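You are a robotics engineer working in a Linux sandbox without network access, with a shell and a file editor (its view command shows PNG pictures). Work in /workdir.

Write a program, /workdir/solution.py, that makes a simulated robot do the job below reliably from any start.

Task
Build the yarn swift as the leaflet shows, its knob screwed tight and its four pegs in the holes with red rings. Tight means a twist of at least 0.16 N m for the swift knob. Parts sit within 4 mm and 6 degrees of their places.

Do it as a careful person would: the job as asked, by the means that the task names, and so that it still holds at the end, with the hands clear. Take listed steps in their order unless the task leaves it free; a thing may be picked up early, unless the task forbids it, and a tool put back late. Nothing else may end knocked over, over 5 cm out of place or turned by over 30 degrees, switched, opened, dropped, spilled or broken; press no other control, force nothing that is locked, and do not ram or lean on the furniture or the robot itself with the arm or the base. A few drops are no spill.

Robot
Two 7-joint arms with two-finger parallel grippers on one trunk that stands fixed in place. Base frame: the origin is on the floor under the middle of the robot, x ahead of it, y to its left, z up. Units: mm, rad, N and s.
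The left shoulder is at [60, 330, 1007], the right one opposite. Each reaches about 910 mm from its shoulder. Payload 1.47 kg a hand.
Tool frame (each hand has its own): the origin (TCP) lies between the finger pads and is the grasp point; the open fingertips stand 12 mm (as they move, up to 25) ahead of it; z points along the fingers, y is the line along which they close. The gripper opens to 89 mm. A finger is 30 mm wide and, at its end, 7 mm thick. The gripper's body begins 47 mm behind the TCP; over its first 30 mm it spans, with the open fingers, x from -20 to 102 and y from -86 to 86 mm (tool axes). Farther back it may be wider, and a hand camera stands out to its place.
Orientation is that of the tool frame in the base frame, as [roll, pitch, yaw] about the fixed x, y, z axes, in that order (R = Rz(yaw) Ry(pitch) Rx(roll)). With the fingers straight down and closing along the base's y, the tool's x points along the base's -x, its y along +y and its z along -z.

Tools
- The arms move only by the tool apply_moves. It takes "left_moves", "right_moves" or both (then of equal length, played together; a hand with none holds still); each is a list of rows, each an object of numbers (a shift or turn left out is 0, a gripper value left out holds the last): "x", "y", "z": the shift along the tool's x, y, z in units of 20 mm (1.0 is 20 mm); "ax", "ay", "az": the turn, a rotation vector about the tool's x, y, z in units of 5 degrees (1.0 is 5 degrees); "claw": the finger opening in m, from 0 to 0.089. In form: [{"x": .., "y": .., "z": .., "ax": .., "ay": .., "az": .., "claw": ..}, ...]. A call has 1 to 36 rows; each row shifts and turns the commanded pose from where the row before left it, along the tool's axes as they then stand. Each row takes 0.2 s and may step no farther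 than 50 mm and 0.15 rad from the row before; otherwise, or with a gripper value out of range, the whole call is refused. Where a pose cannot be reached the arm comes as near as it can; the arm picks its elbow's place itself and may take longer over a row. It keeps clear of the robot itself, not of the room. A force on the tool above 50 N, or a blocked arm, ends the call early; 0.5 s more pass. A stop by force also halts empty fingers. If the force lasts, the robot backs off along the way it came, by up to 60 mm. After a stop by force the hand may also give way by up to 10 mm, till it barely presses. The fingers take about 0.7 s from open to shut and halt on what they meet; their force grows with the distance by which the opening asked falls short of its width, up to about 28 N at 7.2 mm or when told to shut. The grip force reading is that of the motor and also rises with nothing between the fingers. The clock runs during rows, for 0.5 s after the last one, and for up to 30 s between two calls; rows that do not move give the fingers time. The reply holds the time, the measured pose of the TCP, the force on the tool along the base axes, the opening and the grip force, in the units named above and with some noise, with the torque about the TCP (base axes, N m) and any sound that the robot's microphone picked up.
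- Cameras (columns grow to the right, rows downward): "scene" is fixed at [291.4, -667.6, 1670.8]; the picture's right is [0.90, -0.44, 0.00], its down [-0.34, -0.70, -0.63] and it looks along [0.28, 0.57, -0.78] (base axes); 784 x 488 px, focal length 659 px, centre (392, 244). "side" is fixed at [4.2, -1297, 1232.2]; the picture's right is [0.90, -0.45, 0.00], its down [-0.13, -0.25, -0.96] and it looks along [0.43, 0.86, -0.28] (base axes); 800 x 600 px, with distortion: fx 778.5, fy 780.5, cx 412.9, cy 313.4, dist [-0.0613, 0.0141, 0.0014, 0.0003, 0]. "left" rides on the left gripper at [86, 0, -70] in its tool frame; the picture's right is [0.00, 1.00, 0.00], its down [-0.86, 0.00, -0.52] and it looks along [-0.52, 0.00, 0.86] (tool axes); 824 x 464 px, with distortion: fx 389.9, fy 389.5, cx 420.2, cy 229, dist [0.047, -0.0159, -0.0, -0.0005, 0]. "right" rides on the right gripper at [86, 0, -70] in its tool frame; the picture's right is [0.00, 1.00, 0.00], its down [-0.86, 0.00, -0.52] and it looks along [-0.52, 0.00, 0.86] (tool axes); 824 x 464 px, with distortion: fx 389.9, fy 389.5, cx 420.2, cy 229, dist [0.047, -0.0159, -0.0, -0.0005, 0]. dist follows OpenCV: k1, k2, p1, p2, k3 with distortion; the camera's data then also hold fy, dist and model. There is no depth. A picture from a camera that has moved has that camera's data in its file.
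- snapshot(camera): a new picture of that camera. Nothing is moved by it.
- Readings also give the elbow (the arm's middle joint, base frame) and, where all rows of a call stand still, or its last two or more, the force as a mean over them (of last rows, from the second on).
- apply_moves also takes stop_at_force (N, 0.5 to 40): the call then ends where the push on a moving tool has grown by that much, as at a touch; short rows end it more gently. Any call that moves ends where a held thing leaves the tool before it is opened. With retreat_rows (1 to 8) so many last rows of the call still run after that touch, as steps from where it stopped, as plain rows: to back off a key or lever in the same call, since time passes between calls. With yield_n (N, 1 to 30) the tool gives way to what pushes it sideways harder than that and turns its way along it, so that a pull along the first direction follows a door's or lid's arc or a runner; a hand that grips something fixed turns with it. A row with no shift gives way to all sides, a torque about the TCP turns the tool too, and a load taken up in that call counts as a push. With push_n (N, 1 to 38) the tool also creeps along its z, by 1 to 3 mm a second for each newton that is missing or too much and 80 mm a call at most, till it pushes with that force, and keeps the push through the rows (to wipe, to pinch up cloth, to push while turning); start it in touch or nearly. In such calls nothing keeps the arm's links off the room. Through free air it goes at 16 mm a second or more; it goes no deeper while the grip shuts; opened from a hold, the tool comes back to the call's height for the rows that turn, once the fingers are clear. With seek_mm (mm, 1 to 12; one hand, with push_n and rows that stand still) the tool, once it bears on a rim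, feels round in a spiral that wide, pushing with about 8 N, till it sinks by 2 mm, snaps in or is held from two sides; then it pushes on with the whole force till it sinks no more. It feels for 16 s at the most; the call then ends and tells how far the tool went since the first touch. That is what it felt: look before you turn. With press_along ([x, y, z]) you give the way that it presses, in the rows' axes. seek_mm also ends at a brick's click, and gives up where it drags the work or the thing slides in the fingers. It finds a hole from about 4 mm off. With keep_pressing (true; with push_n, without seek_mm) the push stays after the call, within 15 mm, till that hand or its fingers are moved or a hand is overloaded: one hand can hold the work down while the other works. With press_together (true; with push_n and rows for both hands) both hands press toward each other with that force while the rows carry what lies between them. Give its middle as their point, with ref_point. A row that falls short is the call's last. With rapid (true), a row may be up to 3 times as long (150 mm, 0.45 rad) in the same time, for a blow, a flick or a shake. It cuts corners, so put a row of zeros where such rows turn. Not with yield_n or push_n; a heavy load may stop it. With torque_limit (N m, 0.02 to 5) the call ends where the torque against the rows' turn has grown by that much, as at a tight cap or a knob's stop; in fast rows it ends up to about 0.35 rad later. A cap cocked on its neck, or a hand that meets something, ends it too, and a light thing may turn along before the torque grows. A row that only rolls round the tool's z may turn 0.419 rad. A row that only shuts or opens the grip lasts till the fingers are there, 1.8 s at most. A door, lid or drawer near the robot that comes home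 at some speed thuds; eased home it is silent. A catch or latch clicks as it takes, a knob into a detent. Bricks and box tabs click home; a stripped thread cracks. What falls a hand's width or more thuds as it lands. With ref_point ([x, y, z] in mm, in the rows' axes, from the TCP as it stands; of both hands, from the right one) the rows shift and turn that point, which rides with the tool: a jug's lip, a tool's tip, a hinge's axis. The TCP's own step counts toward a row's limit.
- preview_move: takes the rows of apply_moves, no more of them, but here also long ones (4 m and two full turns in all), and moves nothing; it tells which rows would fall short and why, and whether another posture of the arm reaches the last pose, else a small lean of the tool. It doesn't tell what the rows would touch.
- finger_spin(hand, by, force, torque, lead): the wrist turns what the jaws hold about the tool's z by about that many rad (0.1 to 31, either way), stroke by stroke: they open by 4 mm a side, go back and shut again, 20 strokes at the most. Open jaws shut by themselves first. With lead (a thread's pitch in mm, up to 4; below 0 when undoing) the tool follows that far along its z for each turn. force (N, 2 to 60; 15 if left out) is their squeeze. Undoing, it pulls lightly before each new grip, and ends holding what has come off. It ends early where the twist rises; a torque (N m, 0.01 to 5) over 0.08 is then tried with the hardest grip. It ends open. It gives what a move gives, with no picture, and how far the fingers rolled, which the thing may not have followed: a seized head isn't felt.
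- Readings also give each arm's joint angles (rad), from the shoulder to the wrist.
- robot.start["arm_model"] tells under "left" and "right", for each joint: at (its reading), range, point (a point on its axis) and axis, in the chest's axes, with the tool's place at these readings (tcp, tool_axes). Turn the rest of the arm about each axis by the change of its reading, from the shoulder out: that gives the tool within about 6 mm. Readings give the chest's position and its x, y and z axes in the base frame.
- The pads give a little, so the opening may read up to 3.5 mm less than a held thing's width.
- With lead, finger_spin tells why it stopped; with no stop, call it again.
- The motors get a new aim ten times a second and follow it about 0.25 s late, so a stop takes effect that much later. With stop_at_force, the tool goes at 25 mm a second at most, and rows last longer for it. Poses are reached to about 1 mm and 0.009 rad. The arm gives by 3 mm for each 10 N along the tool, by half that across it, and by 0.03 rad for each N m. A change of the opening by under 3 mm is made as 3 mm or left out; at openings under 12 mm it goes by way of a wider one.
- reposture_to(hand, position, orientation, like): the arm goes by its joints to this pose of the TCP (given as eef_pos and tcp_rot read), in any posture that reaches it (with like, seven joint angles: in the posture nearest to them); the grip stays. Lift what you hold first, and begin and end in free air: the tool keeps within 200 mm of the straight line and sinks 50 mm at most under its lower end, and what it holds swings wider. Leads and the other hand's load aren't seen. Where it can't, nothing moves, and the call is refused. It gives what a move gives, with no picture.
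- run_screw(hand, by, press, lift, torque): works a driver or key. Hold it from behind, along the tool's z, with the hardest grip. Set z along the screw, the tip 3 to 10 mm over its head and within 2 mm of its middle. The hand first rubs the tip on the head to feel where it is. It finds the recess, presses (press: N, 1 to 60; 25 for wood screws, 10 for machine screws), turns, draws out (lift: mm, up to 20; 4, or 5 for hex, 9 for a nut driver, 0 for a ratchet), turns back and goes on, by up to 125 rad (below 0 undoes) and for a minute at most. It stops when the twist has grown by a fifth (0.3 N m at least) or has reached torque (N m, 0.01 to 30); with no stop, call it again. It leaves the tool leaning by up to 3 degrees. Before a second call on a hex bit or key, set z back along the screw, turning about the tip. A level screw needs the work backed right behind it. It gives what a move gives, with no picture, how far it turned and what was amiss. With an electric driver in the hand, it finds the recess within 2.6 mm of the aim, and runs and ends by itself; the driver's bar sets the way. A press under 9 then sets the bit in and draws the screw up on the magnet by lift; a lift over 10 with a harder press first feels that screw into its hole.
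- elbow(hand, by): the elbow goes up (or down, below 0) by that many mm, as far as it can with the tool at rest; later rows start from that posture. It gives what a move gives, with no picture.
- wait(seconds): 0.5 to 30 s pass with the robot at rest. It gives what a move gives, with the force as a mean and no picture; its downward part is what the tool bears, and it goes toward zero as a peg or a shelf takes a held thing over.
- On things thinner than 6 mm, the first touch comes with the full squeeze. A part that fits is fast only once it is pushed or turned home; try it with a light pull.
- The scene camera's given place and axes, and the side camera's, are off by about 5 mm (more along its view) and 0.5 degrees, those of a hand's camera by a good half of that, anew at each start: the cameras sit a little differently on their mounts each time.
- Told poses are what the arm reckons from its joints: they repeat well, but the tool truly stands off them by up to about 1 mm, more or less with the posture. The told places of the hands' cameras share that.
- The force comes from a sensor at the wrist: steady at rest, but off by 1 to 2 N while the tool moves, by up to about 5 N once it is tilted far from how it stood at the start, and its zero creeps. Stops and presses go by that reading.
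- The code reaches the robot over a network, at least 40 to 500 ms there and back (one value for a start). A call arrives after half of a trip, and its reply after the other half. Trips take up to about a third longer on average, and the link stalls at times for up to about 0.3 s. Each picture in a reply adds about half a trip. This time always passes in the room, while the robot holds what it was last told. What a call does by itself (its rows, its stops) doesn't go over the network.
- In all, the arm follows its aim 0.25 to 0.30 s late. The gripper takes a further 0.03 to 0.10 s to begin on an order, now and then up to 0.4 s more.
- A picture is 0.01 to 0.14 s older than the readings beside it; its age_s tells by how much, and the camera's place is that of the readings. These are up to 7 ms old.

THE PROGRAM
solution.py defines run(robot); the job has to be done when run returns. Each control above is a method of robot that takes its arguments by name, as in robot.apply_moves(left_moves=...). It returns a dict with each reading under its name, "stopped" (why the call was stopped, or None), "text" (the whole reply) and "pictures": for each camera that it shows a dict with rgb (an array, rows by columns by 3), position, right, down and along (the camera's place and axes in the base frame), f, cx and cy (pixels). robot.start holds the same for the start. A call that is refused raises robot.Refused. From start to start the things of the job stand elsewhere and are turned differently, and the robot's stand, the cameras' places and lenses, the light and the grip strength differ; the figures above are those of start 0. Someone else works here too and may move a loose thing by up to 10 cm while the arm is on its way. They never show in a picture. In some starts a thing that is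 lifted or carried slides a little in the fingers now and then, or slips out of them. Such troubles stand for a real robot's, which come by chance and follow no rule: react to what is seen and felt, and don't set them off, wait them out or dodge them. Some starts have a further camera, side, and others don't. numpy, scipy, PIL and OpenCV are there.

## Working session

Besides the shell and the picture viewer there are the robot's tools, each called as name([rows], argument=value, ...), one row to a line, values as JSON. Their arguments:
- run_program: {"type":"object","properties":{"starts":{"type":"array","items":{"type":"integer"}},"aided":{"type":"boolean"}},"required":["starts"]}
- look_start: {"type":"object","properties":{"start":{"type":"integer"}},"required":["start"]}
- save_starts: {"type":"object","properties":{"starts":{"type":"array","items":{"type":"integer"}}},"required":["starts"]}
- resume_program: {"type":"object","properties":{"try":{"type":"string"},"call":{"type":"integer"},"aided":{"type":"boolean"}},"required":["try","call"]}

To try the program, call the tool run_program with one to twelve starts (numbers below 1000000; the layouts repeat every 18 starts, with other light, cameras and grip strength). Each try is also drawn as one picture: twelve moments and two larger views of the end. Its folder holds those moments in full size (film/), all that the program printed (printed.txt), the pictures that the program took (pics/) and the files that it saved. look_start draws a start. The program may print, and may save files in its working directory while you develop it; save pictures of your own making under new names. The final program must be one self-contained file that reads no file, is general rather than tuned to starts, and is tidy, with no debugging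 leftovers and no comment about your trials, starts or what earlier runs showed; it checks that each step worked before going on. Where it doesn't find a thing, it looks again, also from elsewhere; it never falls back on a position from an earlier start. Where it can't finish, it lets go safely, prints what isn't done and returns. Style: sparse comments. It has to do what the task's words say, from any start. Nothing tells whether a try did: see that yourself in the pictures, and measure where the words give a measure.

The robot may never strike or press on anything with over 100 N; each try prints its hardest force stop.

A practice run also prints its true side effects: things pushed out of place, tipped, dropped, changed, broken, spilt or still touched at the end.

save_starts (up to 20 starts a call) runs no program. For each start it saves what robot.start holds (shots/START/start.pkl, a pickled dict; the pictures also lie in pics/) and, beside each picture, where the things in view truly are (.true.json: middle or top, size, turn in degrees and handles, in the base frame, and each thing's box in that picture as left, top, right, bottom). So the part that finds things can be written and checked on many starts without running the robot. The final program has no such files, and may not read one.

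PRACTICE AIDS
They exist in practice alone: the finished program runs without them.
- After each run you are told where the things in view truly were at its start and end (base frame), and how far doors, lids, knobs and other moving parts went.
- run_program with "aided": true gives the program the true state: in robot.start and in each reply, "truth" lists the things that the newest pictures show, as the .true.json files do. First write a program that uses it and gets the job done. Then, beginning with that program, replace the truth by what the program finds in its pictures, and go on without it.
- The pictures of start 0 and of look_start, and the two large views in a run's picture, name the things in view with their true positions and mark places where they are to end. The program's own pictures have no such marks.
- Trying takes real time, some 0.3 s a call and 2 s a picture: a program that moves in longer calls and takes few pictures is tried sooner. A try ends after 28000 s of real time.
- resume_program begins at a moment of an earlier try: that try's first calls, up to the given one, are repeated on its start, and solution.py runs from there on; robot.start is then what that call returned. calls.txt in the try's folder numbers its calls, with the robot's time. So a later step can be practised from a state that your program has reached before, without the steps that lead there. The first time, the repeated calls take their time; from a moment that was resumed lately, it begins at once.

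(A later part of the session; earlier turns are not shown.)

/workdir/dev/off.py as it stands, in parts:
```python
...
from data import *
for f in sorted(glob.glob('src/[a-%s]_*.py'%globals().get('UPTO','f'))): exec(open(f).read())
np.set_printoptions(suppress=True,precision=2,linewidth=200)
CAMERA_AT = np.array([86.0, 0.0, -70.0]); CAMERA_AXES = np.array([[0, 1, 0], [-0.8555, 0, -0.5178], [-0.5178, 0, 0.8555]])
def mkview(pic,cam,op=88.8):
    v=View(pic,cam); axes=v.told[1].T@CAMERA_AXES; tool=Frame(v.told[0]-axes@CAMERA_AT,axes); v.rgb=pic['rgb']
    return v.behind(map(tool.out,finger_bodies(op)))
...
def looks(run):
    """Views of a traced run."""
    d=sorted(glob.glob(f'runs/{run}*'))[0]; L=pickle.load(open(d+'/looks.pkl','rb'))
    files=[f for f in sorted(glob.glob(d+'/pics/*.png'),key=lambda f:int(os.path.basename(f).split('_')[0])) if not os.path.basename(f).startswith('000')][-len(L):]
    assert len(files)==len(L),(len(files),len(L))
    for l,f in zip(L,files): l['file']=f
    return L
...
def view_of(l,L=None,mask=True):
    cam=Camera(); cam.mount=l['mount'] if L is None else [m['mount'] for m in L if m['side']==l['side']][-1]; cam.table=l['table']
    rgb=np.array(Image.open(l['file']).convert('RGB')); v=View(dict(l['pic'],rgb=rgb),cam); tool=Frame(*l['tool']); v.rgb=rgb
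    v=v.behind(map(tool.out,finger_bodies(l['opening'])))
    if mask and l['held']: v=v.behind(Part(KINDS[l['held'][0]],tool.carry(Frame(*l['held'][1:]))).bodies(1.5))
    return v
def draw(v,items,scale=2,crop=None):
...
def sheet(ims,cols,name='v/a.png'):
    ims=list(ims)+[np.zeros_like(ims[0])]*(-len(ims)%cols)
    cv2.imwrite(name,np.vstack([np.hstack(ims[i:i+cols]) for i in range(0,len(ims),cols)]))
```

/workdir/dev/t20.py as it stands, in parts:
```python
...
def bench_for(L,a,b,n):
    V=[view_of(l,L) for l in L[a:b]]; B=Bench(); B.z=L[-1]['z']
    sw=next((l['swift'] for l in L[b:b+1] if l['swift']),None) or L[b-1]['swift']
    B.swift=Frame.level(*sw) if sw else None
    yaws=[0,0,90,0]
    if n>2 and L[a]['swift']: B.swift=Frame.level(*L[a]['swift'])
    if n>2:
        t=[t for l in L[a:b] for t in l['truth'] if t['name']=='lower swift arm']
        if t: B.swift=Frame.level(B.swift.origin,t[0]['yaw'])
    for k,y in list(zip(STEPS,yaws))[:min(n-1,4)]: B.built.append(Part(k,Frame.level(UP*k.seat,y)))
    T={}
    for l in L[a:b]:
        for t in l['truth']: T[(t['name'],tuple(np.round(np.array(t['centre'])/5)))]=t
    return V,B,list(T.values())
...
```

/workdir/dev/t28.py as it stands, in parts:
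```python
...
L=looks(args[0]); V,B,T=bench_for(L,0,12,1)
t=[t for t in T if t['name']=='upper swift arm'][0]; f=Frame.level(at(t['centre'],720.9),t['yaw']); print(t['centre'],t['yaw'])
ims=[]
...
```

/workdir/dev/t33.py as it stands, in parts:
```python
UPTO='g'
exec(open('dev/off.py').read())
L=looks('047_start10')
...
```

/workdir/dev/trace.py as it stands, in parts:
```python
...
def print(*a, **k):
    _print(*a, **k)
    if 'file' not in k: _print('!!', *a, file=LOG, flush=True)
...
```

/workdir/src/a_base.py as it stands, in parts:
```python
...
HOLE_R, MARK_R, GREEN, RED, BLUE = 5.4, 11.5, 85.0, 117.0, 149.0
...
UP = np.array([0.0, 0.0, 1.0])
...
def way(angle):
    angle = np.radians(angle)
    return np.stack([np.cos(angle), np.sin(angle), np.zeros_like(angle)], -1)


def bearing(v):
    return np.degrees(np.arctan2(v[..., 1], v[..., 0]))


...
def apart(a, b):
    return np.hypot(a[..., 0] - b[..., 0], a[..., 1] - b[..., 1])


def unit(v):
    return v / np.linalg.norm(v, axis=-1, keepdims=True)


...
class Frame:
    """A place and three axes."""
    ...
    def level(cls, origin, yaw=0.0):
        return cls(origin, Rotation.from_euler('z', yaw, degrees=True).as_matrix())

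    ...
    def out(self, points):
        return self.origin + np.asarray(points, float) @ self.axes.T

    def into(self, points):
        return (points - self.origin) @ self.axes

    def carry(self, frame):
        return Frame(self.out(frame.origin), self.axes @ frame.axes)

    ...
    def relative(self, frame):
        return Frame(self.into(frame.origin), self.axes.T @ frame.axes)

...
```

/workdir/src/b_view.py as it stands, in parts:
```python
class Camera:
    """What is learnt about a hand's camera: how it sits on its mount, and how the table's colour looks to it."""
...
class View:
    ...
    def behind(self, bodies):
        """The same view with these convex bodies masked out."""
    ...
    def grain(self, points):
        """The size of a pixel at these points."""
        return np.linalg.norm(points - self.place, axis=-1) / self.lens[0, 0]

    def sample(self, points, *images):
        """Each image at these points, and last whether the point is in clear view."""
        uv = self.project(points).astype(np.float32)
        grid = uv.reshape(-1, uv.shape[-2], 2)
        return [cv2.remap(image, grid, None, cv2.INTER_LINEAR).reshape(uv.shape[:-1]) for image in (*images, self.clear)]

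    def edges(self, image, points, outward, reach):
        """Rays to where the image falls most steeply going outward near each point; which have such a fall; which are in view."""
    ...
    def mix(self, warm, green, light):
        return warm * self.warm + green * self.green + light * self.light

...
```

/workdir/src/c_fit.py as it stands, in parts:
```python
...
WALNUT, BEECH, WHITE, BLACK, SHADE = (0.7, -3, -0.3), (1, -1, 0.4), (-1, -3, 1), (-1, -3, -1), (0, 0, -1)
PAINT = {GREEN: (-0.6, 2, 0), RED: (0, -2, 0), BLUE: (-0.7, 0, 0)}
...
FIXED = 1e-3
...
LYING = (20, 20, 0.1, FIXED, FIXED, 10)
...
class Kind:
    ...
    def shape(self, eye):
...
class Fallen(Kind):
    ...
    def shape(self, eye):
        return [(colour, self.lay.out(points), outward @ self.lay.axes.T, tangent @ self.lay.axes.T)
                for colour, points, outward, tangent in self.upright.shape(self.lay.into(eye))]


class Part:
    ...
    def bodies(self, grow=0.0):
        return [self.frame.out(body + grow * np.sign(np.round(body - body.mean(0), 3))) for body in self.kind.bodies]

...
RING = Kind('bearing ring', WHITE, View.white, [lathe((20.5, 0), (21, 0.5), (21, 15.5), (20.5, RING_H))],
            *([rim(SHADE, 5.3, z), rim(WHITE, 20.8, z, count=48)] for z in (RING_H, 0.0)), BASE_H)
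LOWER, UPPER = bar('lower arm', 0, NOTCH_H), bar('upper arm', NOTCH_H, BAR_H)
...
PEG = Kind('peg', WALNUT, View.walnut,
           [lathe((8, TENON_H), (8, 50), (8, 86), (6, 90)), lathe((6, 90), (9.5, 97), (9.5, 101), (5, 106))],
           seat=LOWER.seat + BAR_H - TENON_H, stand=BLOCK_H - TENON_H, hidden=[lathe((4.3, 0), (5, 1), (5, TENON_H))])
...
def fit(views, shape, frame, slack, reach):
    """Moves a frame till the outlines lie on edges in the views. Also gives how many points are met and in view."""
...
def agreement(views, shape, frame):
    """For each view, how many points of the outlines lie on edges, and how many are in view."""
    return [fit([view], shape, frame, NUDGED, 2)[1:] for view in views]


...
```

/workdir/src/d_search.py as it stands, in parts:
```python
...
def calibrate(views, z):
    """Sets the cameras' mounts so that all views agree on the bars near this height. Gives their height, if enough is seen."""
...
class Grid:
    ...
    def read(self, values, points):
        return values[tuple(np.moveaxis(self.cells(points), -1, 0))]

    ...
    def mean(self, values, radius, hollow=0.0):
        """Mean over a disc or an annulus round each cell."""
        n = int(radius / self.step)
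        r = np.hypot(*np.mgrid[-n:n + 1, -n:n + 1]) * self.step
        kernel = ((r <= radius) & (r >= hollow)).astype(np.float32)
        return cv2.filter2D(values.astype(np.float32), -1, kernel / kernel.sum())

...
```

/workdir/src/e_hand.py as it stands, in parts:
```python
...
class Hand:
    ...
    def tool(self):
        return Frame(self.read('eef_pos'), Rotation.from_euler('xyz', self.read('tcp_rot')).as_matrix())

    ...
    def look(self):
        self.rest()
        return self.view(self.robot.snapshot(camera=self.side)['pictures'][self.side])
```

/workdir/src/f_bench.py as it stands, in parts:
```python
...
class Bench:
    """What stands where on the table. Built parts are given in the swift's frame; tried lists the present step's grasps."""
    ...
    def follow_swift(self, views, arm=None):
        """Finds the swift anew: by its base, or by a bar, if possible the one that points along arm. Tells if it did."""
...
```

```bash
cd /workdir && cat runs/052_start125/pics/258_left.json; echo; cat dev/data.py | head -40; grep -n "fit lower" runs/053_start125/trace.txt | tail -22
```

```text
{"position": [384.8, -120.0, 972.4], "right": [-0.8324, -0.5543, 0.0056], "down": [-0.4717, 0.7135, 0.518], "along": [-0.291, 0.4285, -0.8554], "f": 389.9, "cx": 420.2, "cy": 229.0, "fy": 389.5, "dist": [0.047, -0.0159, -0.0, -0.0005, 0], "model": "radial", "age_s": 0.025}
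import pickle, numpy as np
def log(s):
    return pickle.load(open(f'/workdir/runs/{"012" if s<27 else "013"}_start{s}/log.pkl','rb'))
def truth(L):
    T={}
    for l in L:
        for t in l['r'].get('truth',[]):
            T[(t['name'],tuple(np.round(np.array(t['centre'])/5)))]=t
    return list(T.values())
158:    fit lower arm 1 [ 422.3 -136.3  819.1] -34.6 moved [ 5.4 -0.1 10.8] lean 4.7 20/94
170:    fit lower arm 1 [ 417.8 -133.3  766.8] 145.0 moved [0.4 0.  0.1] lean 0.0 117/190
172:    fit lower arm 1 [ 418.1 -133.6  768. ] 145.0 moved [-0.5  0.   1.2] lean 0.4 120/189
219:    fit lower arm 6 [ 418.6 -133.9  766.8] 145.0 moved [-1.1  0.   0.1] lean 0.0 606/746
278:    fit lower arm 1 [ 419.3 -133.8  766.8] 145.0 moved [-0.5 -0.6  0.1] lean 0.0 195/204
303:    fit lower arm 1 [ 419.2 -134.7  766.9] 143.9 moved [-0.4  0.8  0.1] lean 0.0 201/214
312:    fit lower arm 1 [ 418.8 -134.9  766.8] -126.2 moved [ 0.4 -0.2  0. ] lean 0.0 132/193
343:    fit lower arm 1 [ 419.2 -134.6  766.8] -36.2 moved [0.1 0.5 0.1] lean 0.0 184/257
372:    fit lower arm 1 [ 418.  -134.2  766.9] -38.2 moved [-1.1 -0.4  0.1] lean 0.0 200/281
395:    fit lower arm 1 [ 416.9 -133.7  766.7] 51.2 moved [-0.2  1.2 -0. ] lean 0.0 98/118
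412:    fit lower arm 1 [ 418.8 -134.6  766.8] 52.2 moved [ 0.4 -2.1  0. ] lean 0.0 101/162
437:    fit lower arm 1 [ 416.8 -134.1  766.8] -128.2 moved [ 0.8 -1.9  0. ] lean 0.0 159/308
439:    fit lower arm 1 [ 416.5 -134.1  766.7] -38.0 moved [-2.1 -0.9 -0. ] lean 0.0 117/161
458:    fit lower arm 1 [ 416.5 -134.7  766.8] -128.4 moved [0.5 0.4 0.1] lean 0.0 171/309
486:    fit lower arm 1 [ 417.1 -134.   766.8] -127.5 moved [-0.8  0.   0.1] lean 0.0 168/313
505:    fit lower arm 1 [ 416.9 -134.1  766.8] -127.9 moved [ 0.2 -0.1  0.1] lean 0.0 176/328
507:    fit lower arm 1 [ 416.6 -133.6  766.8] -37.7 moved [-0.6  0.1  0. ] lean 0.0 108/155
532:    fit lower arm 1 [ 418.4 -134.2  767. ] -37.8 moved [1.7 0.6 0.3] lean 0.0 224/299
549:    fit lower arm 1 [ 418.2 -134.6  767. ] -37.1 moved [ 0.1 -0.4  0.2] lean 0.0 219/306
574:    fit lower arm 1 [ 417.2 -133.5  766.7] 142.9 moved [ 1.4 -0.3  0. ] lean 0.0 92/117
589:    fit lower arm 1 [ 417.1 -132.9  766.7] 142.3 moved [ 0.5 -0.4 -0. ] lean 0.0 95/146
617:    fit lower arm 6 [ 417.7 -134.1  766.9] 142.2 moved [-1.2  0.6  0.1] lean 0.0 550/731
```

```bash
cd /workdir && cat > dev/raw.py <<'E'
UPTO='g'
exec(open('dev/off.py').read())
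import json
def raw(run):
    """Views of an untraced run, by call number; mounts calibrated from the first 12."""
    d=sorted(glob.glob(f'runs/{run}*'))[0]
    fs=[f for f in sorted(glob.glob(d+'/pics/*.png'),key=lambda f:int(os.path.basename(f).split('_')[0])) if not os.path.basename(f).startswith('000')]
    calls=[int(l.split()[0]) for l in open(d+'/calls.txt') if 'snapshot' in l]
    return dict(zip(calls,fs))
def load(f,cams,op=88.8):
    pic=json.load(open(f[:-3]+'json')); pic['rgb']=np.array(Image.open(f).convert('RGB'))
    return mkview(pic,cams[f.split('_')[-1][:-4]],op)
def replay(run,upto,ops={}):
    R=raw(run); cams=dict(left=Camera(),right=Camera()); V={}
    for n,(c,f) in enumerate(R.items()):
        if c>upto: break
        V[c]=load(f,cams,ops.get(c,88.8 if n<12 else 30))
        if n==11:
            z=calibrate(list(V.values()),720.); z=calibrate(list(V.values()),z)
        V[c].table=V[c].camera.table
    return V,z
E
cat > dev/t40.py <<'E'
exec(open('dev/raw.py').read())
V,z=replay('052_start125',361,{219:15,361:15}); print(z)
for c,v in V.items():
    if c>170 and c<230 or c>345: print(c,v.table)
ims=[]
for c in (219,361):
    v=V[c]; axes=v.told[1].T@CAMERA_AXES; tool=Frame(v.told[0]-axes@CAMERA_AT,axes)
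    print(tool.origin, tool.yaw, np.degrees(np.arcsin(axes[2,0])))
    peg=Part(PEG,Frame(tool.origin-UP*76)); v=v.behind(peg.bodies(1.5))
    for yaw in (135,):
        g=Frame.level([418.5,-134,z+LOWER.seat],yaw)
        fr,met,vis=fit([v],LOWER.shape,g,LYING,8); print(fr.origin,fr.yaw,met,vis,agreement([v],LOWER.shape,fr))
        for col,p,o,t in LOWER.shape(fr.into(v.place)):
            r,good,clear=v.edges(v.mix(*col),fr.out(p),o@fr.axes.T,2); print(col,len(p),good.sum(),clear.sum())
    ims.append(draw(v,[(LOWER.shape,fr)],1)); ims.append(cv2.cvtColor(np.clip(v.mix(*BEECH)*100+80,0,255).astype(np.uint8),cv2.COLOR_GRAY2BGR))
sheet(ims,2)
E
python3 dev/t40.py
```

```text
720.480233734051
173 [0.06 0.13 4.71]
176 [0.04 0.12 4.75]
182 [0.06 0.12 4.6 ]
187 [0.06 0.13 4.69]
202 [0.06 0.13 4.69]
209 [0.01 0.13 4.69]
214 [0.   0.13 4.67]
219 [0.04 0.13 4.78]
223 [0.01 0.13 4.68]
226 [-0.02  0.13  4.57]
351 [-0.01  0.13  4.65]
356 [0.   0.13 4.53]
361 [0.04 0.13 4.71]
[336.81 -48.63 902.42] -56.340058593890106 -0.012770083443600035
[ 417.61 -132.2   766.5 ] 134.13716638897492 59 108 [(np.int64(67), np.int64(109))]
(1, -1, 0.4) 168 57 55
(0, 0, -1) 24 0 0
(-0.6, 2, 0) 24 0 0
(-0.6, 2, 0) 24 24 24
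(0, -2, 0) 24 0 0
(0, -2, 0) 24 24 21
(-0.7, 0, 0) 24 0 0
(-0.7, 0, 0) 24 3 0
[336.24 -50.5  902.35] -55.3793935156172 -0.0383102528682467
[ 417.15 -132.65  766.52] 134.9050021182944 65 107 [(np.int64(76), np.int64(106))]
(1, -1, 0.4) 167 56 56
(0, 0, -1) 24 0 0
(-0.6, 2, 0) 24 0 0
(-0.6, 2, 0) 24 24 24
(0, -2, 0) 24 0 0
(0, -2, 0) 24 23 21
(-0.7, 0, 0) 24 0 0
(-0.7, 0, 0) 24 4 3
```

View /workdir/v/a.png

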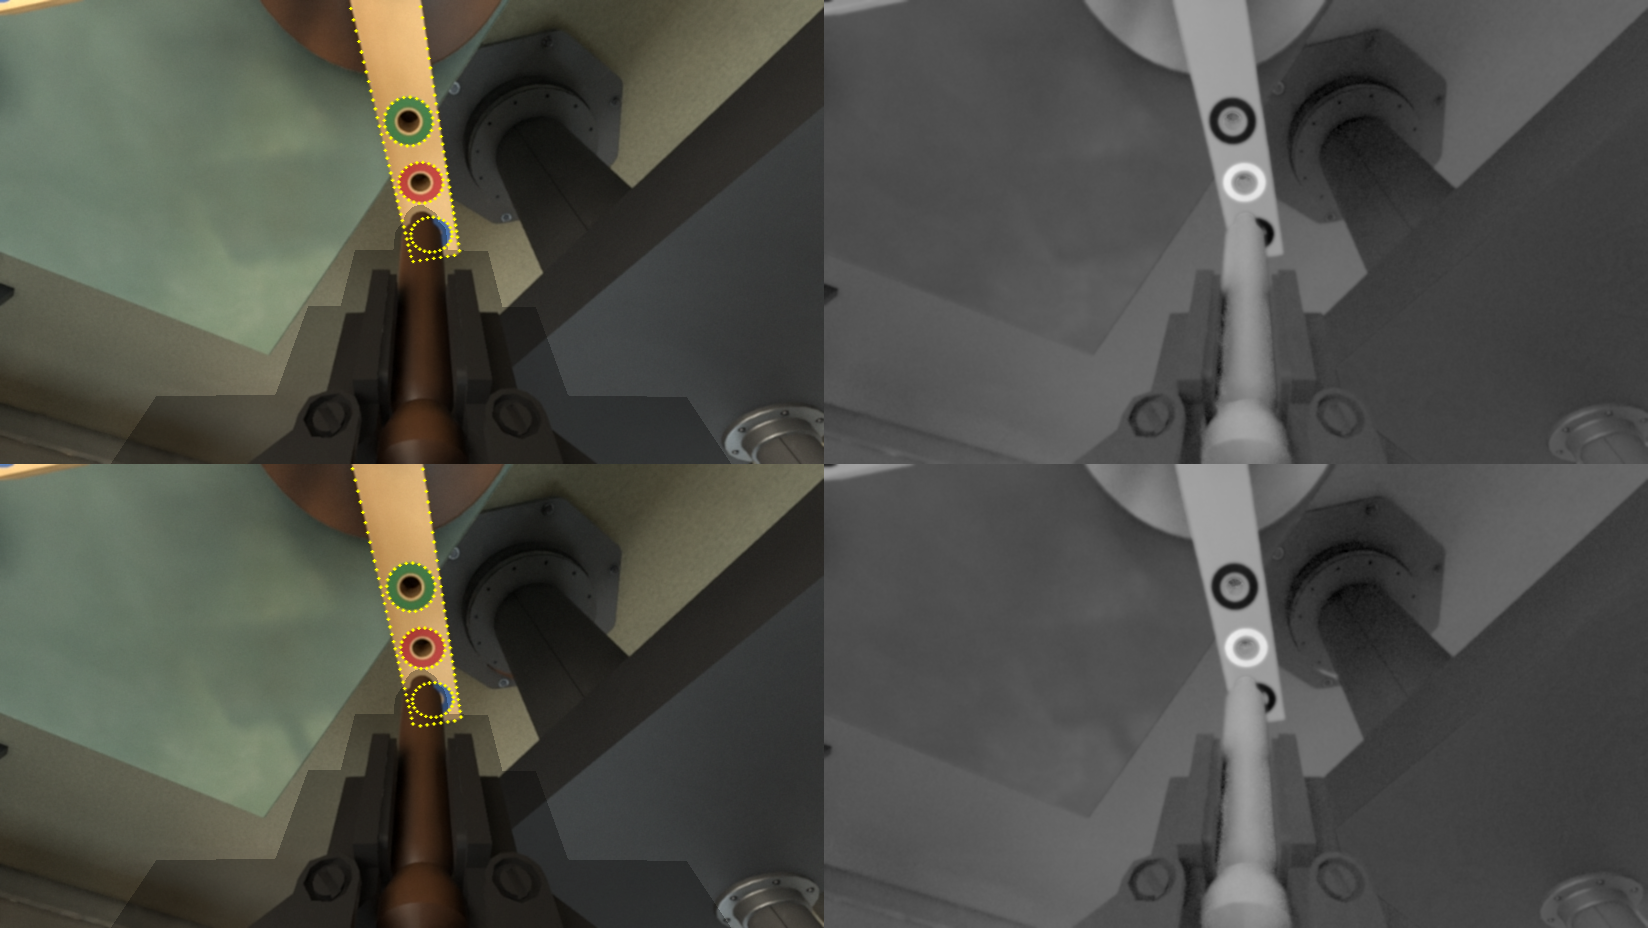

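```bash
cd /workdir && cat > dev/t41.py <<'E'
exec(open('dev/raw.py').read())
V,z=replay('052_start125',361,{219:15,361:15}); print(z, {v.camera.mount.round(2).__str__() for v in V.values()})
for c in (219,361):
    v=V[c]; axes=v.told[1].T@CAMERA_AXES; tool=Frame(v.told[0]-axes@CAMERA_AT,axes)
    peg=Part(PEG,Frame(tool.origin-UP*76)); v=v.behind(peg.bodies(1.5))
    g=Frame.level([418.5,-134,z+LOWER.seat],135)
    for slack in (LYING,(20,20,3,FIXED,FIXED,10),(20,20,3,2,2,10)):
        fr,met,vis=fit([v],LOWER.shape,g,slack,8); print(slack,fr.origin,fr.yaw,met,vis,Rotation.from_matrix(g.relative(fr).axes).as_rotvec(degrees=True))
        for col,p,o,t in LOWER.shape(fr.into(v.place)):
            w=fr.out(p); r,good,clear=v.edges(v.mix(*col),w,o@fr.axes.T,1)
            if good.sum()<5: continue
            n=unit(np.cross(r,t@fr.axes.T)); n*=np.sign(np.sum(n*(o@fr.axes.T),1))[:,None]
            print('   ',col,np.round(np.sum((v.place-w)*n,1)[good],1), 'tol %.2f'%(2*(0.1+0.4*v.grain(w)[good].mean())))
E
python3 dev/t41.py
```

```text
720.480233734051 {'[ 0.87  0.63  0.5  -0.05  0.23  0.24]', '[-0.06  1.52  2.69  0.04  0.11  0.08]'}
(20, 20, 0.1, 0.001, 0.001, 10) [ 417.61 -132.2   766.5 ] 134.13716638897492 59 108 [ 0.    0.   -0.86]
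    (1, -1, 0.4) [ 0.1  0.1  0.3  0.3  0.3  0.3  0.5  0.3  0.2  0.2  0.1  0.2  0.1  0.2  0.3  0.2  0.3  0.3  0.4  0.6  0.6  0.8  0.7  0.7  0.9  0.9  0.9  1.   0.9  1.   0.8  0.9  0.9  0.8  0.7  0.6  0.5  0.8  0.8
  0.8  0.7  0.7  0.8  0.7  0.6  0.6  0.6  0.5  0.5  0.5  0.2  0.1  0.   0.   0.   0.  -0.1] tol 0.63
    (-0.6, 2, 0) [-0.8 -0.8 -0.8 -0.7 -0.7 -0.6 -0.5 -0.4 -0.3 -0.3 -0.3 -0.3 -0.3 -0.3 -0.4 -0.4 -0.4 -0.5 -0.6 -0.7 -0.7 -0.8 -0.9 -0.9] tol 0.59
    (0, -2, 0) [-0.9 -0.9 -1.  -0.9 -1.  -0.9 -0.8 -0.7 -0.7 -0.6 -0.4 -0.4 -0.3 -0.3 -0.3 -0.3 -0.2 -0.3 -0.4 -0.5 -0.6 -0.7 -0.7 -0.9] tol 0.62
(20, 20, 3, 0.001, 0.001, 10) [ 417.66 -133.76  770.97] 133.7671664843968 75 107 [-0.    0.   -1.23]
    (1, -1, 0.4) [ 0.2  0.2  0.3  0.3  0.2  0.2  0.5  0.3  0.1  0.1  0.   0.  -0.   0.   0.1 -0.1  0.   0.   0.   0.3  0.2  0.3  0.2  0.3  0.4  0.1  0.1  0.1  0.1  0.1  0.1  0.3  0.1  0.1  0.1  0.   0.2  0.3  0.2
  0.2  0.3  0.3  0.3  0.2  0.2  0.3  0.2  0.3  0.1  0.  -0.  -0.1  0.  -0.  -0.1 -0.2] tol 0.59
    (-0.6, 2, 0) [-1.1 -1.2 -1.2 -1.1 -1.1 -1.  -0.9 -0.8 -0.7 -0.6 -0.6 -0.6 -0.5 -0.4 -0.5 -0.5 -0.5 -0.6 -0.7 -0.8 -0.9 -1.  -1.1 -1.1] tol 0.58
    (0, -2, 0) [-1.3 -1.1 -0.8 -0.5 -0.2  0.   0.1  0.2  0.2  0.1 -0.  -0.1 -0.4 -0.8 -1.1 -1.2] tol 0.60
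(20, 20, 3, 2, 2, 10) [ 418.52 -134.07  776.46] 133.6501191548407 77 108 [-1.63  4.49 -1.28]
    (1, -1, 0.4) [-0.1 -0.2  0.1  0.2  0.1  0.3  0.2  0.   0.1  0.   0.1  0.1  0.1  0.2  0.2  0.3  0.3  0.4  0.6  0.6  0.7  0.8  0.8  1.   1.   0.1 -0.   0.1  0.   0.1  0.2  0.1  0.   0.   0.1  0.2  0.3  0.2  0.3
  0.4  0.3  0.3  0.3  0.3  0.3  0.3  0.4  0.2  0.1  0.1  0.1  0.1  0.2  0.1  0. ] tol 0.60
    (-0.6, 2, 0) [-0.9 -1.  -1.  -1.  -1.  -1.  -1.  -0.8 -0.6 -0.5 -0.3 -0.2 -0.1  0.  -0.1 -0.2 -0.3 -0.4 -0.6 -0.7 -0.8 -0.8 -0.9 -0.9] tol 0.59
    (0, -2, 0) [-0.1 -0.3 -0.3 -0.5 -0.8 -0.9 -1.1 -1.  -1.  -0.9 -0.7 -0.6 -0.4 -0.3 -0.3 -0.3 -0.2 -0.3 -0.3 -0.3 -0.3 -0.2 -0.1 -0.2] tol 0.61
(20, 20, 0.1, 0.001, 0.001, 10) [ 417.15 -132.65  766.52] 134.9050021182944 65 107 [-0.   -0.   -0.09]
    (1, -1, 0.4) [ 0.3  0.4  0.4  0.4  0.4  0.5  0.6  0.4  0.4  0.3  0.3  0.3  0.3  0.3  0.3  0.4  0.3  0.4  0.4  0.6  0.6  0.6  0.7  0.8  0.7  0.6  0.6  0.6  0.6  0.6  0.7  0.7  0.6  0.5  0.4  0.5  0.7  0.7  0.6
  0.7  0.6  0.6  0.5  0.7  0.5  0.5  0.5  0.6  0.5  0.2  0.2  0.2  0.1  0.1 -0.   0. ] tol 0.60
    (-0.6, 2, 0) [-0.9 -0.9 -0.9 -0.9 -0.8 -0.7 -0.6 -0.5 -0.4 -0.3 -0.2 -0.2 -0.2 -0.2 -0.2 -0.3 -0.3 -0.4 -0.5 -0.6 -0.7 -0.8 -0.9 -0.9] tol 0.59
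    (0, -2, 0) [-1.  -1.  -1.  -1.  -1.  -0.9 -0.8 -0.7 -0.6 -0.5 -0.4 -0.4 -0.2 -0.2 -0.2 -0.2 -0.2 -0.2 -0.5 -0.5 -0.6 -0.8 -0.9] tol 0.62
    (-0.7, 0, 0) [-1.1 -1.  -0.9 -0.8 -0.7] tol 0.65
(20, 20, 3, 0.001, 0.001, 10) [ 417.54 -134.06  771.16] 134.68936677834216 75 106 [-0.    0.   -0.31]
    (1, -1, 0.4) [ 0.1  0.3  0.2  0.2  0.3  0.3  0.4  0.2  0.1  0.   0.1 -0.   0.   0.  -0.   0.  -0.   0.1  0.1  0.2  0.2  0.2  0.2  0.3  0.2  0.1  0.1  0.1  0.1  0.   0.1  0.2  0.1  0.1 -0.   0.1  0.2  0.2  0.2
  0.3  0.3  0.2  0.2  0.3  0.2  0.2  0.2  0.3  0.1 -0.  -0.  -0.  -0.  -0.1 -0.1] tol 0.59
    (-0.6, 2, 0) [-1.1 -1.1 -1.2 -1.1 -1.1 -1.  -0.9 -0.8 -0.7 -0.6 -0.5 -0.5 -0.4 -0.4 -0.4 -0.5 -0.5 -0.6 -0.8 -0.8 -1.  -1.  -1.1 -1.1] tol 0.58
    (0, -2, 0) [-1.3 -1.  -0.7 -0.4 -0.1  0.   0.2  0.3  0.3  0.2  0.  -0.2 -0.4 -0.8 -1.1 -1.3] tol 0.60
(20, 20, 3, 2, 2, 10) [ 418.5  -134.29  776.73] 134.61130024841597 76 109 [-1.82  4.6  -0.31]
    (1, -1, 0.4) [-0.2  0.   0.1  0.2  0.1  0.1  0.2  0.1  0.   0.1  0.1  0.1  0.1  0.2  0.2  0.3  0.4  0.3  0.6  0.7  0.7  0.8  1.   0.9  0.   0.1  0.1  0.  -0.   0.1  0.1  0.1  0.  -0.   0.2  0.2  0.2  0.2  0.3
  0.3  0.2  0.3  0.3  0.3  0.3  0.3  0.4  0.2  0.1  0.1  0.1  0.1  0.  -0.   0. ] tol 0.60
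    (-0.6, 2, 0) [-0.9 -0.9 -1.  -1.  -1.1 -1.  -0.9 -0.8 -0.7 -0.5 -0.3 -0.2 -0.   0.  -0.  -0.2 -0.3 -0.4 -0.7 -0.7 -0.8 -0.8 -0.9 -0.9] tol 0.59
    (0, -2, 0) [-0.1 -0.2 -0.3 -0.6 -0.7 -0.9 -1.  -1.1 -1.  -0.9 -0.7 -0.6 -0.4 -0.3 -0.3 -0.3 -0.3 -0.2 -0.3 -0.3 -0.2 -0.2 -0.1] tol 0.61
```

```bash
cd /workdir && cat > dev/t42.py <<'E'
import glob,re,collections,numpy as np,sys
S=collections.defaultdict(list)
for d in sorted(glob.glob('runs/0[45]*/trace.txt')):
    if int(d[5:8])<44: continue
    ctx=None; L=open(d).read().split('\n'); held=''
    for i,l in enumerate(L):
        if l.startswith('> '): ctx=l.split()[1]
        m=re.match(r'    fit (.*?) 1 \[',l)
        if m and L[i+1].startswith('      agree') and ctx!='survey':
            S[ctx,m[1]].append((float(L[i+1].split()[1]),d[5:-10],i))
for k,v in sorted(S.items()):
    a=np.array([x[0] for x in v]); print(k,len(a),np.percentile(a,[0,1,5,25,50]).round(2),[(x[0],x[1]) for x in sorted(v)[:5]])
E
python3 dev/t42.py; ls -d runs/*/looks.pkl | wc -l; du -sh runs; df -h . | tail -1
```

```text
('hand_over', 'lower arm') 8 [0.57 0.57 0.57 0.6  0.64] [(0.57, '050_start7'), (0.58, '050_start11'), (0.6, '047_start5'), (0.62, '050_start14'), (0.65, '050_start3')]
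('hand_over', 'lower arm/1') 16 [0.   0.   0.   0.   0.08] [(0.0, '047_start17'), (0.0, '047_start17'), (0.0, '047_start9'), (0.0, '050_start14'), (0.0, '050_start14')]
('hand_over', 'lower arm/2') 16 [0.   0.   0.   0.   0.16] [(0.0, '047_start5'), (0.0, '047_start5'), (0.0, '050_start10'), (0.0, '050_start10'), (0.0, '050_start3')]
('hand_over', 'peg') 2 [0.26 0.26 0.26 0.27 0.28] [(0.26, '044_start85'), (0.3, '047_start9')]
('hand_over', 'upper arm') 7 [0.34 0.35 0.4  0.6  0.81] [(0.34, '044_start85'), (0.54, '050_start7'), (0.66, '047_start9'), (0.81, '050_start3'), (0.9, '047_start2')]
('hand_over', 'upper arm/1') 20 [0. 0. 0. 0. 0.] [(0.0, '047_start2'), (0.0, '047_start2'), (0.0, '047_start4'), (0.0, '047_start4'), (0.0, '047_start4')]
('hand_over', 'upper arm/2') 16 [0.   0.   0.   0.08 0.12] [(0.0, '050_start3'), (0.0, '050_start3'), (0.0, '050_start3'), (0.07, '050_start3'), (0.09, '050_start3')]
('let_go', 'base') 56 [0.8  0.8  0.82 0.84 0.87] [(0.8, '045_start89'), (0.8, '049_start104'), (0.82, '044_start86'), (0.82, '045_start99'), (0.82, '048_start104')]
('let_go', 'bearing ring') 56 [0.68 0.69 0.71 0.74 0.76] [(0.68, '044_start78'), (0.7, '047_start5'), (0.71, '047_start16'), (0.71, '050_start3'), (0.72, '044_start85')]
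('let_go', 'knob') 50 [0.73 0.73 0.75 0.8  0.82] [(0.73, '045_start99'), (0.74, '044_start84'), (0.74, '045_start91'), (0.76, '048_start106'), (0.77, '047_start9')]
('let_go', 'lower arm') 416 [0.32 0.44 0.54 0.64 0.7 ] [(0.32, '044_start85'), (0.41, '045_start94'), (0.43, '048_start110'), (0.44, '044_start80'), (0.44, '048_start110')]
('let_go', 'upper arm') 56 [0.14 0.33 0.56 0.69 0.73] [(0.14, '044_start85'), (0.49, '048_start110'), (0.52, '044_start80'), (0.57, '050_start7'), (0.6, '047_start9')]
('pick', 'bearing ring') 69 [0.71 0.74 0.77 0.83 0.86] [(0.71, '048_start105'), (0.75, '044_start80'), (0.75, '046_start1'), (0.77, '045_start98'), (0.78, '046_start1')]
('pick', 'knob') 60 [0.63 0.63 0.72 0.79 0.81] [(0.63, '047_start9'), (0.63, '047_start9'), (0.71, '049_start104'), (0.72, '048_start103'), (0.73, '044_start79')]
('pick', 'knob/1') 4 [0.7  0.7  0.7  0.71 0.71] [(0.7, '047_start4'), (0.71, '047_start12'), (0.71, '047_start16'), (0.71, '047_start9')]
('pick', 'knob/2') 4 [0.71 0.71 0.71 0.71 0.72] [(0.71, '047_start12'), (0.71, '047_start16'), (0.72, '047_start9'), (0.73, '047_start4')]
('pick', 'lower arm') 63 [0.67 0.68 0.71 0.82 0.89] [(0.67, '050_start14'), (0.69, '047_start9'), (0.71, '050_start7'), (0.71, '053_start125'), (0.74, '044_start83')]
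('pick', 'lower arm/1') 4 [0.74 0.74 0.75 0.78 0.82] [(0.74, '047_start9'), (0.79, '047_start17'), (0.85, '050_start7'), (0.86, '050_start14')]
('pick', 'lower arm/2') 5 [0.68 0.68 0.68 0.69 0.74] [(0.68, '050_start3'), (0.69, '050_start3'), (0.74, '050_start10'), (0.77, '050_start11'), (0.91, '047_start5')]
('pick', 'peg') 200 [0.14 0.17 0.7  0.78 0.83] [(0.14, '044_start85'), (0.14, '044_start85'), (0.17, '044_start85'), (0.2, '044_start85'), (0.2, '044_start85')]
('pick', 'peg/0') 11 [0.14 0.17 0.31 0.57 0.62] [(0.14, '044_start85'), (0.48, '047_start4'), (0.54, '044_start85'), (0.61, '047_start9'), (0.62, '047_start4')]
('pick', 'upper arm') 74 [0.63 0.64 0.71 0.8  0.89] [(0.63, '048_start105'), (0.64, '050_start11'), (0.66, '044_start80'), (0.7, '050_start11'), (0.71, '044_start88')]
('pick', 'upper arm/1') 6 [0.41 0.42 0.46 0.66 0.76] [(0.41, '044_start85'), (0.63, '050_start7'), (0.74, '047_start2'), (0.78, '047_start9'), (0.8, '047_start4')]
('pick', 'upper arm/2') 4 [0.64 0.65 0.67 0.78 0.84] [(0.64, '044_start85'), (0.83, '050_start3'), (0.84, '050_start3'), (0.9, '050_start3')]
('present', 'base') 112 [0.56 0.65 0.73 0.8  0.82] [(0.56, '047_start4'), (0.65, '048_start103'), (0.69, '048_start107'), (0.71, '053_start125'), (0.72, '047_start2')]
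('present', 'bearing ring') 228 [0.   0.06 0.11 0.17 0.69] [(0.0, '047_start4'), (0.05, '050_start10'), (0.06, '048_start101'), (0.06, '048_start107'), (0.07, '044_start83')]
('present', 'knob') 216 [0.   0.08 0.1  0.16 0.77] [(0.0, '045_start99'), (0.08, '044_start80'), (0.08, '045_start85'), (0.08, '048_start104'), (0.09, '044_start84')]
('present', 'lower arm') 545 [0.04 0.19 0.23 0.62 0.72] [(0.04, '044_start85'), (0.12, '044_start80'), (0.16, '045_start95'), (0.19, '045_start92'), (0.19, '045_start92')]
('present', 'upper arm') 236 [0.1  0.13 0.18 0.38 0.57] [(0.1, '044_start88'), (0.11, '046_start13'), (0.13, '048_start109'), (0.14, '044_start87'), (0.14, '048_start101')]
146
6.9G	runs
/dev/vda        252G  8.5G   73G  11% /
```

```bash
cd /workdir && cat > dev/t43.py <<'E'
exec(open('dev/raw.py').read())
V,z=replay('052_start125',361,{219:15,361:15})
for prev,c in ((202,219),(344,361)):
    b=Bench(); b.z=z; b.built+= [Part(RING,Frame(UP*RING.seat)),Part(LOWER,Frame.level(UP*LOWER.seat,0)),Part(UPPER,Frame.level(UP*LOWER.seat,90))]
    b.swift=Frame.level([418.5,-134,z],135)
    print(b.follow_swift([V[prev]],180 if c==219 else 270), b.swift.origin,b.swift.yaw)
    v=V[c]; axes=v.told[1].T@CAMERA_AXES; tool=Frame(v.told[0]-axes@CAMERA_AT,axes)
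    peg=Part(PEG,Frame(tool.origin-UP*76)); v=v.behind(peg.bodies(1.5))
    g=b.swift.carry(Frame.level(UP*LOWER.seat,0)); print('implied hole',g.out([117,0,0]),'tool',tool.origin)
    rng=np.random.default_rng(0); out=[]
    for i in range(30):
        gg=g.carry(Frame.level([*rng.normal(0,1,2),0],rng.normal(0,1))) if i else g
        fr,met,vis=fit([v],LOWER.shape,gg,LYING,8); (m,n),=agreement([v],LOWER.shape,fr); out.append(m/(n+15))
    print(np.round(out,2))
E
python3 dev/t43.py
```

```text
True [ 418.37 -133.96  720.48] 133.6344777067602
implied hole [337.63 -49.28 766.48] tool [336.81 -48.63 902.42]
[0.48 0.56 0.56 0.55 0.55 0.55 0.55 0.54 0.47 0.54 0.55 0.53 0.55 0.52 0.55 0.55 0.54 0.55 0.55 0.54 0.55 0.49 0.55 0.48 0.54 0.5  0.54 0.54 0.53 0.55]
True [ 418.34 -134.24  720.48] 134.35783013235667
implied hole [336.54 -50.58 766.48] tool [336.24 -50.5  902.35]
[0.64 0.62 0.64 0.63 0.6  0.63 0.64 0.63 0.64 0.63 0.64 0.63 0.63 0.63 0.62 0.62 0.63 0.63 0.62 0.62 0.64 0.63 0.64 0.62 0.62 0.62 0.62 0.63 0.62 0.63]
```

```bash
cd /workdir && cat > dev/t44.py <<'E'
UPTO='g'
exec(open('dev/off.py').read())
# cache: views (with a built lower arm) per run + the fitted frame
runs=[d[5:] for d in sorted(glob.glob('runs/04[458]_*')+glob.glob('runs/053_*')) if os.path.exists(d+'/looks.pkl')]
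def edges(self, image, points, outward, reach):
    pixel = self.grain(points)[:, None]
    extent = reach / np.median(pixel) + 2
    steps = np.arange(-extent, extent + 0.1, 0.5)
    values, light, clear = self.sample(points[:, None] + (steps * pixel)[..., None] * outward[:, None], image, self.light)
    fall = -7 * ndimage.gaussian_filter1d(values, 1.5, axis=1, order=1, mode='nearest')
    fall[ndimage.minimum_filter1d(clear, 9, axis=1) < 0.99] = 0
    rows, k = np.arange(len(points)), 3 + np.argmax(fall[:, 3:-3], 1)
    before, peak, after = fall[rows, k - 1], fall[rows, k], fall[rows, k + 1]
    good = (peak > 0.2) & (peak >= before) & (peak >= after) & (before * after > 0)
    shift = steps[k] + (before - after) / np.minimum(before - 2 * peak + after, -1e-9) / 4
    return unit(points + np.where(good, shift, 0)[:, None] * pixel * outward - self.place), good, clear.min(1) > 0.99
for run in runs:
    L=looks(run); out=collections.defaultdict(list)
    for l in L:
        if l['held'] and l['held'][0]=='peg':
            v=view_of(l); o,yaw=l['swift']; tool=Frame(*l['tool'])
            k=np.round((bearing(tool.origin-o)-yaw)/90); g=Frame.level(o+UP*LOWER.seat,yaw+90*k)
            fr,met,vis=fit([v],LOWER.shape,g,LYING,8); (m,n),=agreement([v],LOWER.shape,fr)
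            B={}
            for col,p,ow,t in LOWER.shape(fr.into(v.place)):
                w=fr.out(p)
                if not v.sample(w)[0].any(): continue
                r,good,clear=v.edges(v.mix(*col),w,ow@fr.axes.T,1)
                if good.sum()<15: continue
                nn=unit(np.cross(r,t@fr.axes.T)); nn*=np.sign(np.sum(nn*(ow@fr.axes.T),1))[:,None]
                B.setdefault(col,[]).append(np.mean((np.sum((v.place-w)*nn,1)/v.grain(w))[good]))
            out[l['side']].append([m/(n+15)]+[np.mean(B.get(c,np.nan)) for c in (BEECH,PAINT[GREEN],PAINT[RED])])
    print(run,*[f'{s} min {np.min(np.array(a)[:,0]):.2f} bias px {np.nanmean(a,0)[1:]}' for s,a in sorted(out.items())],flush=True)
E
time python3 dev/t44.py 2>&1 | grep -v Warn
```

```text
044_start77 left min 0.87 bias px [ 0.49 -0.84 -0.82] right min 0.74 bias px [ 0.43 -0.8  -0.96]
044_start78 left min 0.65 bias px [ 0.48 -0.84 -0.92] right min 0.68 bias px [ 0.4  -0.56 -0.71]
044_start79 left min 0.77 bias px [ 0.18 -0.58 -0.68] right min 0.71 bias px [ 0.43 -0.58 -0.69]
  print(run,*[f'{s} min {np.min(np.array(a)[:,0]):.2f} bias px {np.nanmean(a,0)[1:]}' for s,a in sorted(out.items())],flush=True)
044_start80 left min 0.81 bias px [ 0.36   nan -0.92] right min 0.51 bias px [ 0.61 -1.03 -1.18]
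044_start81 left min 0.72 bias px [ 0.33 -0.85 -0.78] right min 0.74 bias px [ 0.31 -0.83 -0.84]
044_start82 right min 0.71 bias px [ 0.31 -0.85 -0.78]
044_start83 left min 0.71 bias px [ 0.38 -1.02 -1.01] right min 0.65 bias px [ 0.45 -0.82 -0.86]
044_start84 left min 0.71 bias px [ 0.28 -0.79 -0.84] right min 0.73 bias px [ 0.44 -0.51 -0.71]
044_start85 left min 0.73 bias px [ 0.25 -0.59 -0.68] right min 0.68 bias px [-0.68   nan -1.52]
044_start86 left min 0.62 bias px [ 0.41 -0.9  -0.93] right min 0.73 bias px [ 0.26 -0.7  -0.71]
044_start87 left min 0.72 bias px [ 0.26 -0.64 -0.77] right min 0.70 bias px [ 0.55 -0.71 -0.71]
044_start88 left min 0.64 bias px [ 0.43 -0.85 -1.05] right min 0.51 bias px [ 0.36 -1.05 -1.38]
045_start85 left min 0.74 bias px [ 0.26 -0.64 -0.66] right min 0.70 bias px [ 0.39 -0.83 -0.76]
045_start89 left min 0.74 bias px [ 0.29 -0.62 -0.63] right min 0.80 bias px [ 0.13 -0.76 -0.65]
045_start90 left min 0.68 bias px [ 0.37 -0.89 -0.77] right min 0.70 bias px [ 0.47 -0.86 -0.91]
045_start91 right min 0.71 bias px [ 0.31 -0.89 -0.9 ]
045_start92 left min 0.67 bias px [ 0.37 -0.71 -0.82] right min 0.67 bias px [ 0.36 -0.81 -0.87]
045_start93 left min 0.71 bias px [ 0.2  -0.88 -0.84] right min 0.77 bias px [ 0.32 -0.68 -0.74]
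045_start94 left min 0.70 bias px [ 0.4  -0.56 -0.68] right min 0.65 bias px [ 0.35 -0.89 -0.88]
045_start95 left min 0.61 bias px [ 0.44 -0.87 -0.86] right min 0.72 bias px [ 0.54 -0.72 -0.74]
045_start96 left min 0.70 bias px [ 0.37 -0.72 -0.74] right min 0.69 bias px [ 0.41 -0.76 -0.76]
045_start97 left min 0.77 bias px [ 0.14 -0.42 -0.71] right min 0.73 bias px [ 0.36 -0.63 -0.78]
045_start98 right min 0.72 bias px [ 0.26 -0.63 -0.7 ]
045_start99 left min 0.70 bias px [ 0.5  -0.74 -0.74] right min 0.75 bias px [ 0.58 -0.77 -0.76]
048_start100 right min 0.73 bias px [ 0.27 -0.61 -0.64]
048_start101 left min 0.77 bias px [ 0.11 -0.6  -0.61] right min 0.69 bias px [ 0.29 -0.72 -0.72]
048_start102 left min 0.72 bias px [ 0.32 -0.68 -0.71] right min 0.71 bias px [ 0.45 -0.61 -0.76]
048_start103 left min 0.72 bias px [ 0.41 -0.93 -0.82] right min 0.60 bias px [ 0.52 -0.93 -0.92]
048_start104 left min 0.67 bias px [ 0.34 -0.74 -0.72] right min 0.64 bias px [ 0.52 -0.95 -0.92]
048_start105 left min 0.75 bias px [ 0.33 -0.75 -0.81] right min 0.73 bias px [ 0.51 -0.89 -0.92]
048_start106 left min 0.68 bias px [ 0.36 -0.9  -1.03] right min 0.69 bias px [ 0.16 -0.58 -0.63]
048_start107 left min 0.72 bias px [ 0.46 -0.64 -0.65] right min 0.63 bias px [ 0.62 -0.82 -0.76]
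048_start108 left min 0.73 bias px [ 0.33 -0.66 -0.7 ] right min 0.72 bias px [ 0.34 -0.76 -0.84]
048_start109 left min 0.88 bias px [ 0.47 -0.75 -0.73] right min 0.65 bias px [ 0.48 -0.76 -0.82]
048_start110 left min 0.66 bias px [ 0.4  -0.44 -0.66] right min 0.55 bias px [ 0.64 -0.94 -1.02]
048_start111 left min 0.71 bias px [ 0.29 -0.77 -0.77] right min 0.75 bias px [ 0.27 -0.61 -0.61]
053_start125 left min 0.49 bias px [ 0.7  -1.04 -0.93] right min 0.73 bias px [ 0.56 -0.74 -0.77]
real	0m10.514s
user	0m10.115s
sys	0m0.115s
```

```bash
cd /workdir && cat > dev/t45.py <<'E'
UPTO='g'
exec(open('dev/off.py').read())
import warnings; warnings.simplefilter('ignore')
runs=[d[5:] for d in sorted(glob.glob('runs/04[58]_*')+glob.glob('runs/044_start8[08]')+glob.glob('runs/053_*')) if os.path.exists(d+'/looks.pkl')]
rows=[]
for run in runs:
    L=looks(run)
    for i,l in enumerate(L):
        if i%2: continue
        v=view_of(l,L)
        for t in l['truth']:
            if 'swift arm' in t['name'] and t['tilt']==0 and not l['held'] or False:
                g=Frame.level(np.array(t['centre'])-UP*10,t['yaw'] if 'yaw' in t else t['turn']) if ('yaw' in t or 'turn' in t) else None
                if g is None: print(t); raise SystemExit
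                K=LOWER if 'lower' in t['name'] else UPPER
                fr,met,vis=fit([v],K.shape,g,(20,20,1,FIXED,FIXED,10),5)
                if met<80: continue
                for col,p,ow,tt in K.shape(fr.into(v.place)):
                    w=fr.out(p)
                    if not v.sample(w)[0].any(): continue
                    r,good,clear=v.edges(v.mix(*col),w,ow@fr.axes.T,1.5)
                    if good.sum()<20: continue
                    nn=unit(np.cross(r,tt@fr.axes.T)); nn*=np.sign(np.sum(nn*(ow@fr.axes.T),1))[:,None]
                    rows.append((str(col),v.grain(w)[good].mean(),np.mean(np.sum((v.place-w)*nn,1)[good])))
for c in sorted({r[0] for r in rows}):
    a=np.array([r[1:] for r in rows if r[0]==c]); print(c,len(a),[(lo,len(s),round(np.median(s),2),round(np.std(s),2)) for lo in (0.2,0.4,0.6,0.8,1.0,1.2) for s in [a[(a[:,0]>=lo)&(a[:,0]<lo+0.2),1]] if len(s)>3])
E
time python3 dev/t45.py 2>&1 | sed 's/np.float64//g'
```

```text
(-0.6, 2, 0) 714 [(0.2, 8, (-0.19), (0.08)), (0.4, 138, (-0.41), (0.11)), (0.6, 164, (-0.48), (0.13)), (0.8, 202, (-0.63), (0.12)), (1.0, 159, (-0.62), (0.1)), (1.2, 38, (-0.49), (0.07))]
(-0.7, 0, 0) 583 [(0.2, 8, (-0.18), (0.04)), (0.4, 73, (-0.29), (0.09)), (0.6, 94, (-0.42), (0.1)), (0.8, 227, (-0.5), (0.11)), (1.0, 139, (-0.52), (0.09)), (1.2, 36, (-0.41), (0.06))]
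(0, -2, 0) 468 [(0.2, 7, (-0.19), (0.05)), (0.4, 117, (-0.4), (0.12)), (0.6, 86, (-0.47), (0.12)), (0.8, 112, (-0.59), (0.12)), (1.0, 105, (-0.64), (0.09)), (1.2, 40, (-0.5), (0.08))]
(0, 0, -1) 226 [(0.4, 58, (-0.3), (0.15)), (0.6, 81, (-0.4), (0.25)), (1.0, 60, (-0.48), (0.26)), (1.2, 16, (-0.39), (0.26))]
(1, -1, 0.4) 635 [(0.2, 12, (0.08), (0.03)), (0.4, 125, (0.2), (0.09)), (0.6, 131, (0.1), (0.13)), (0.8, 169, (0.2), (0.22)), (1.0, 139, (0.13), (0.23)), (1.2, 49, (-0.05), (0.16))]
real	0m32.439s
user	0m30.550s
sys	0m0.492s
```

```bash
cd /workdir && cat > dev/t46.py <<'E'
import sys,glob
R,TOL=sys.argv[1:3]
UPTO='g'
exec(open('dev/off.py').read().replace("exec(open(f).read())","exec(open(f).read().replace('5.4, 11.5,','5.4, %s,'%R).replace('np.abs(miss) < 2 * grain','np.abs(miss) < %s * grain'%TOL))"))
runs=[d[5:] for d in sorted(glob.glob('runs/04[58]_*')+glob.glob('runs/044_start8[08]')+glob.glob('runs/053_*')) if os.path.exists(d+'/looks.pkl')]
rng=np.random.default_rng(0); T=[];F=[];E=[]
for run in runs:
    L=looks(run)
    for l in L:
        if l['held'] and l['held'][0]=='peg':
            v=view_of(l); o,yaw=l['swift']; tool=Frame(*l['tool'])
            k=np.round((bearing(tool.origin-o)-yaw)/90); g=Frame.level(o+UP*LOWER.seat,yaw+90*k)
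            fr,met,vis=fit([v],LOWER.shape,g,LYING,8); (m,n),=agreement([v],LOWER.shape,fr); T.append(m/(n+15))
            for t in l['truth']:
                if 'lower swift' in t['name']:
                    hole=min((np.array(t['centre'])+RED*way(t.get('yaw',t.get('turn'))+a) for a in (0.,90.,180.,270.)),key=lambda p:apart(p,tool.origin))
                    E.append(min(apart(fr.out([s*RED,0,0]),hole) for s in (1,-1)))
            for j in range(3):
                gg=fr.carry(Frame.level([rng.choice([-1,1])*rng.uniform(10,70),rng.normal(0,3),0],rng.normal(0,2)))
                f2,_,_=fit([v],LOWER.shape,gg,LYING,8)
                if apart(f2.origin,fr.origin)>4: (m,n),=agreement([v],LOWER.shape,f2); F.append(m/(n+15))
print(R,TOL,'true',len(T),np.percentile(T,[0,2,10,50]),'false',len(F),np.percentile(F,[50,90,98,100]),'err',np.percentile(E,[50,90,100]))
E
(for a in "11.5 2" "11.1 2" "11.1 2.5"; do python3 dev/t46.py $a; done) & (for a in "11.5 3" "11.1 3" "11.0 2"; do python3 dev/t46.py $a; done); wait
```

```text
11.5 3 true 116 [0.59 0.68 0.71 0.8 ] false 348 [0.36 0.47 0.52 0.6 ] err [1.15 2.36 3.35]
11.5 2 true 116 [0.49 0.51 0.63 0.74] false 348 [0.33 0.44 0.49 0.58] err [1.15 2.36 3.35]
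11.1 3 true 116 [0.63 0.69 0.72 0.79] false 348 [0.37 0.48 0.55 0.6 ] err [1.18 2.28 3.29]
11.1 2 true 116 [0.58 0.64 0.68 0.76] false 348 [0.34 0.46 0.53 0.59] err [1.18 2.28 3.29]
11.1 2.5 true 116 [0.61 0.67 0.69 0.78] false 348 [0.36 0.47 0.54 0.59] err [1.18 2.28 3.29]
11.0 2 true 116 [0.58 0.64 0.68 0.77] false 348 [0.34 0.45 0.53 0.57] err [1.19 2.28 3.3 ]
```

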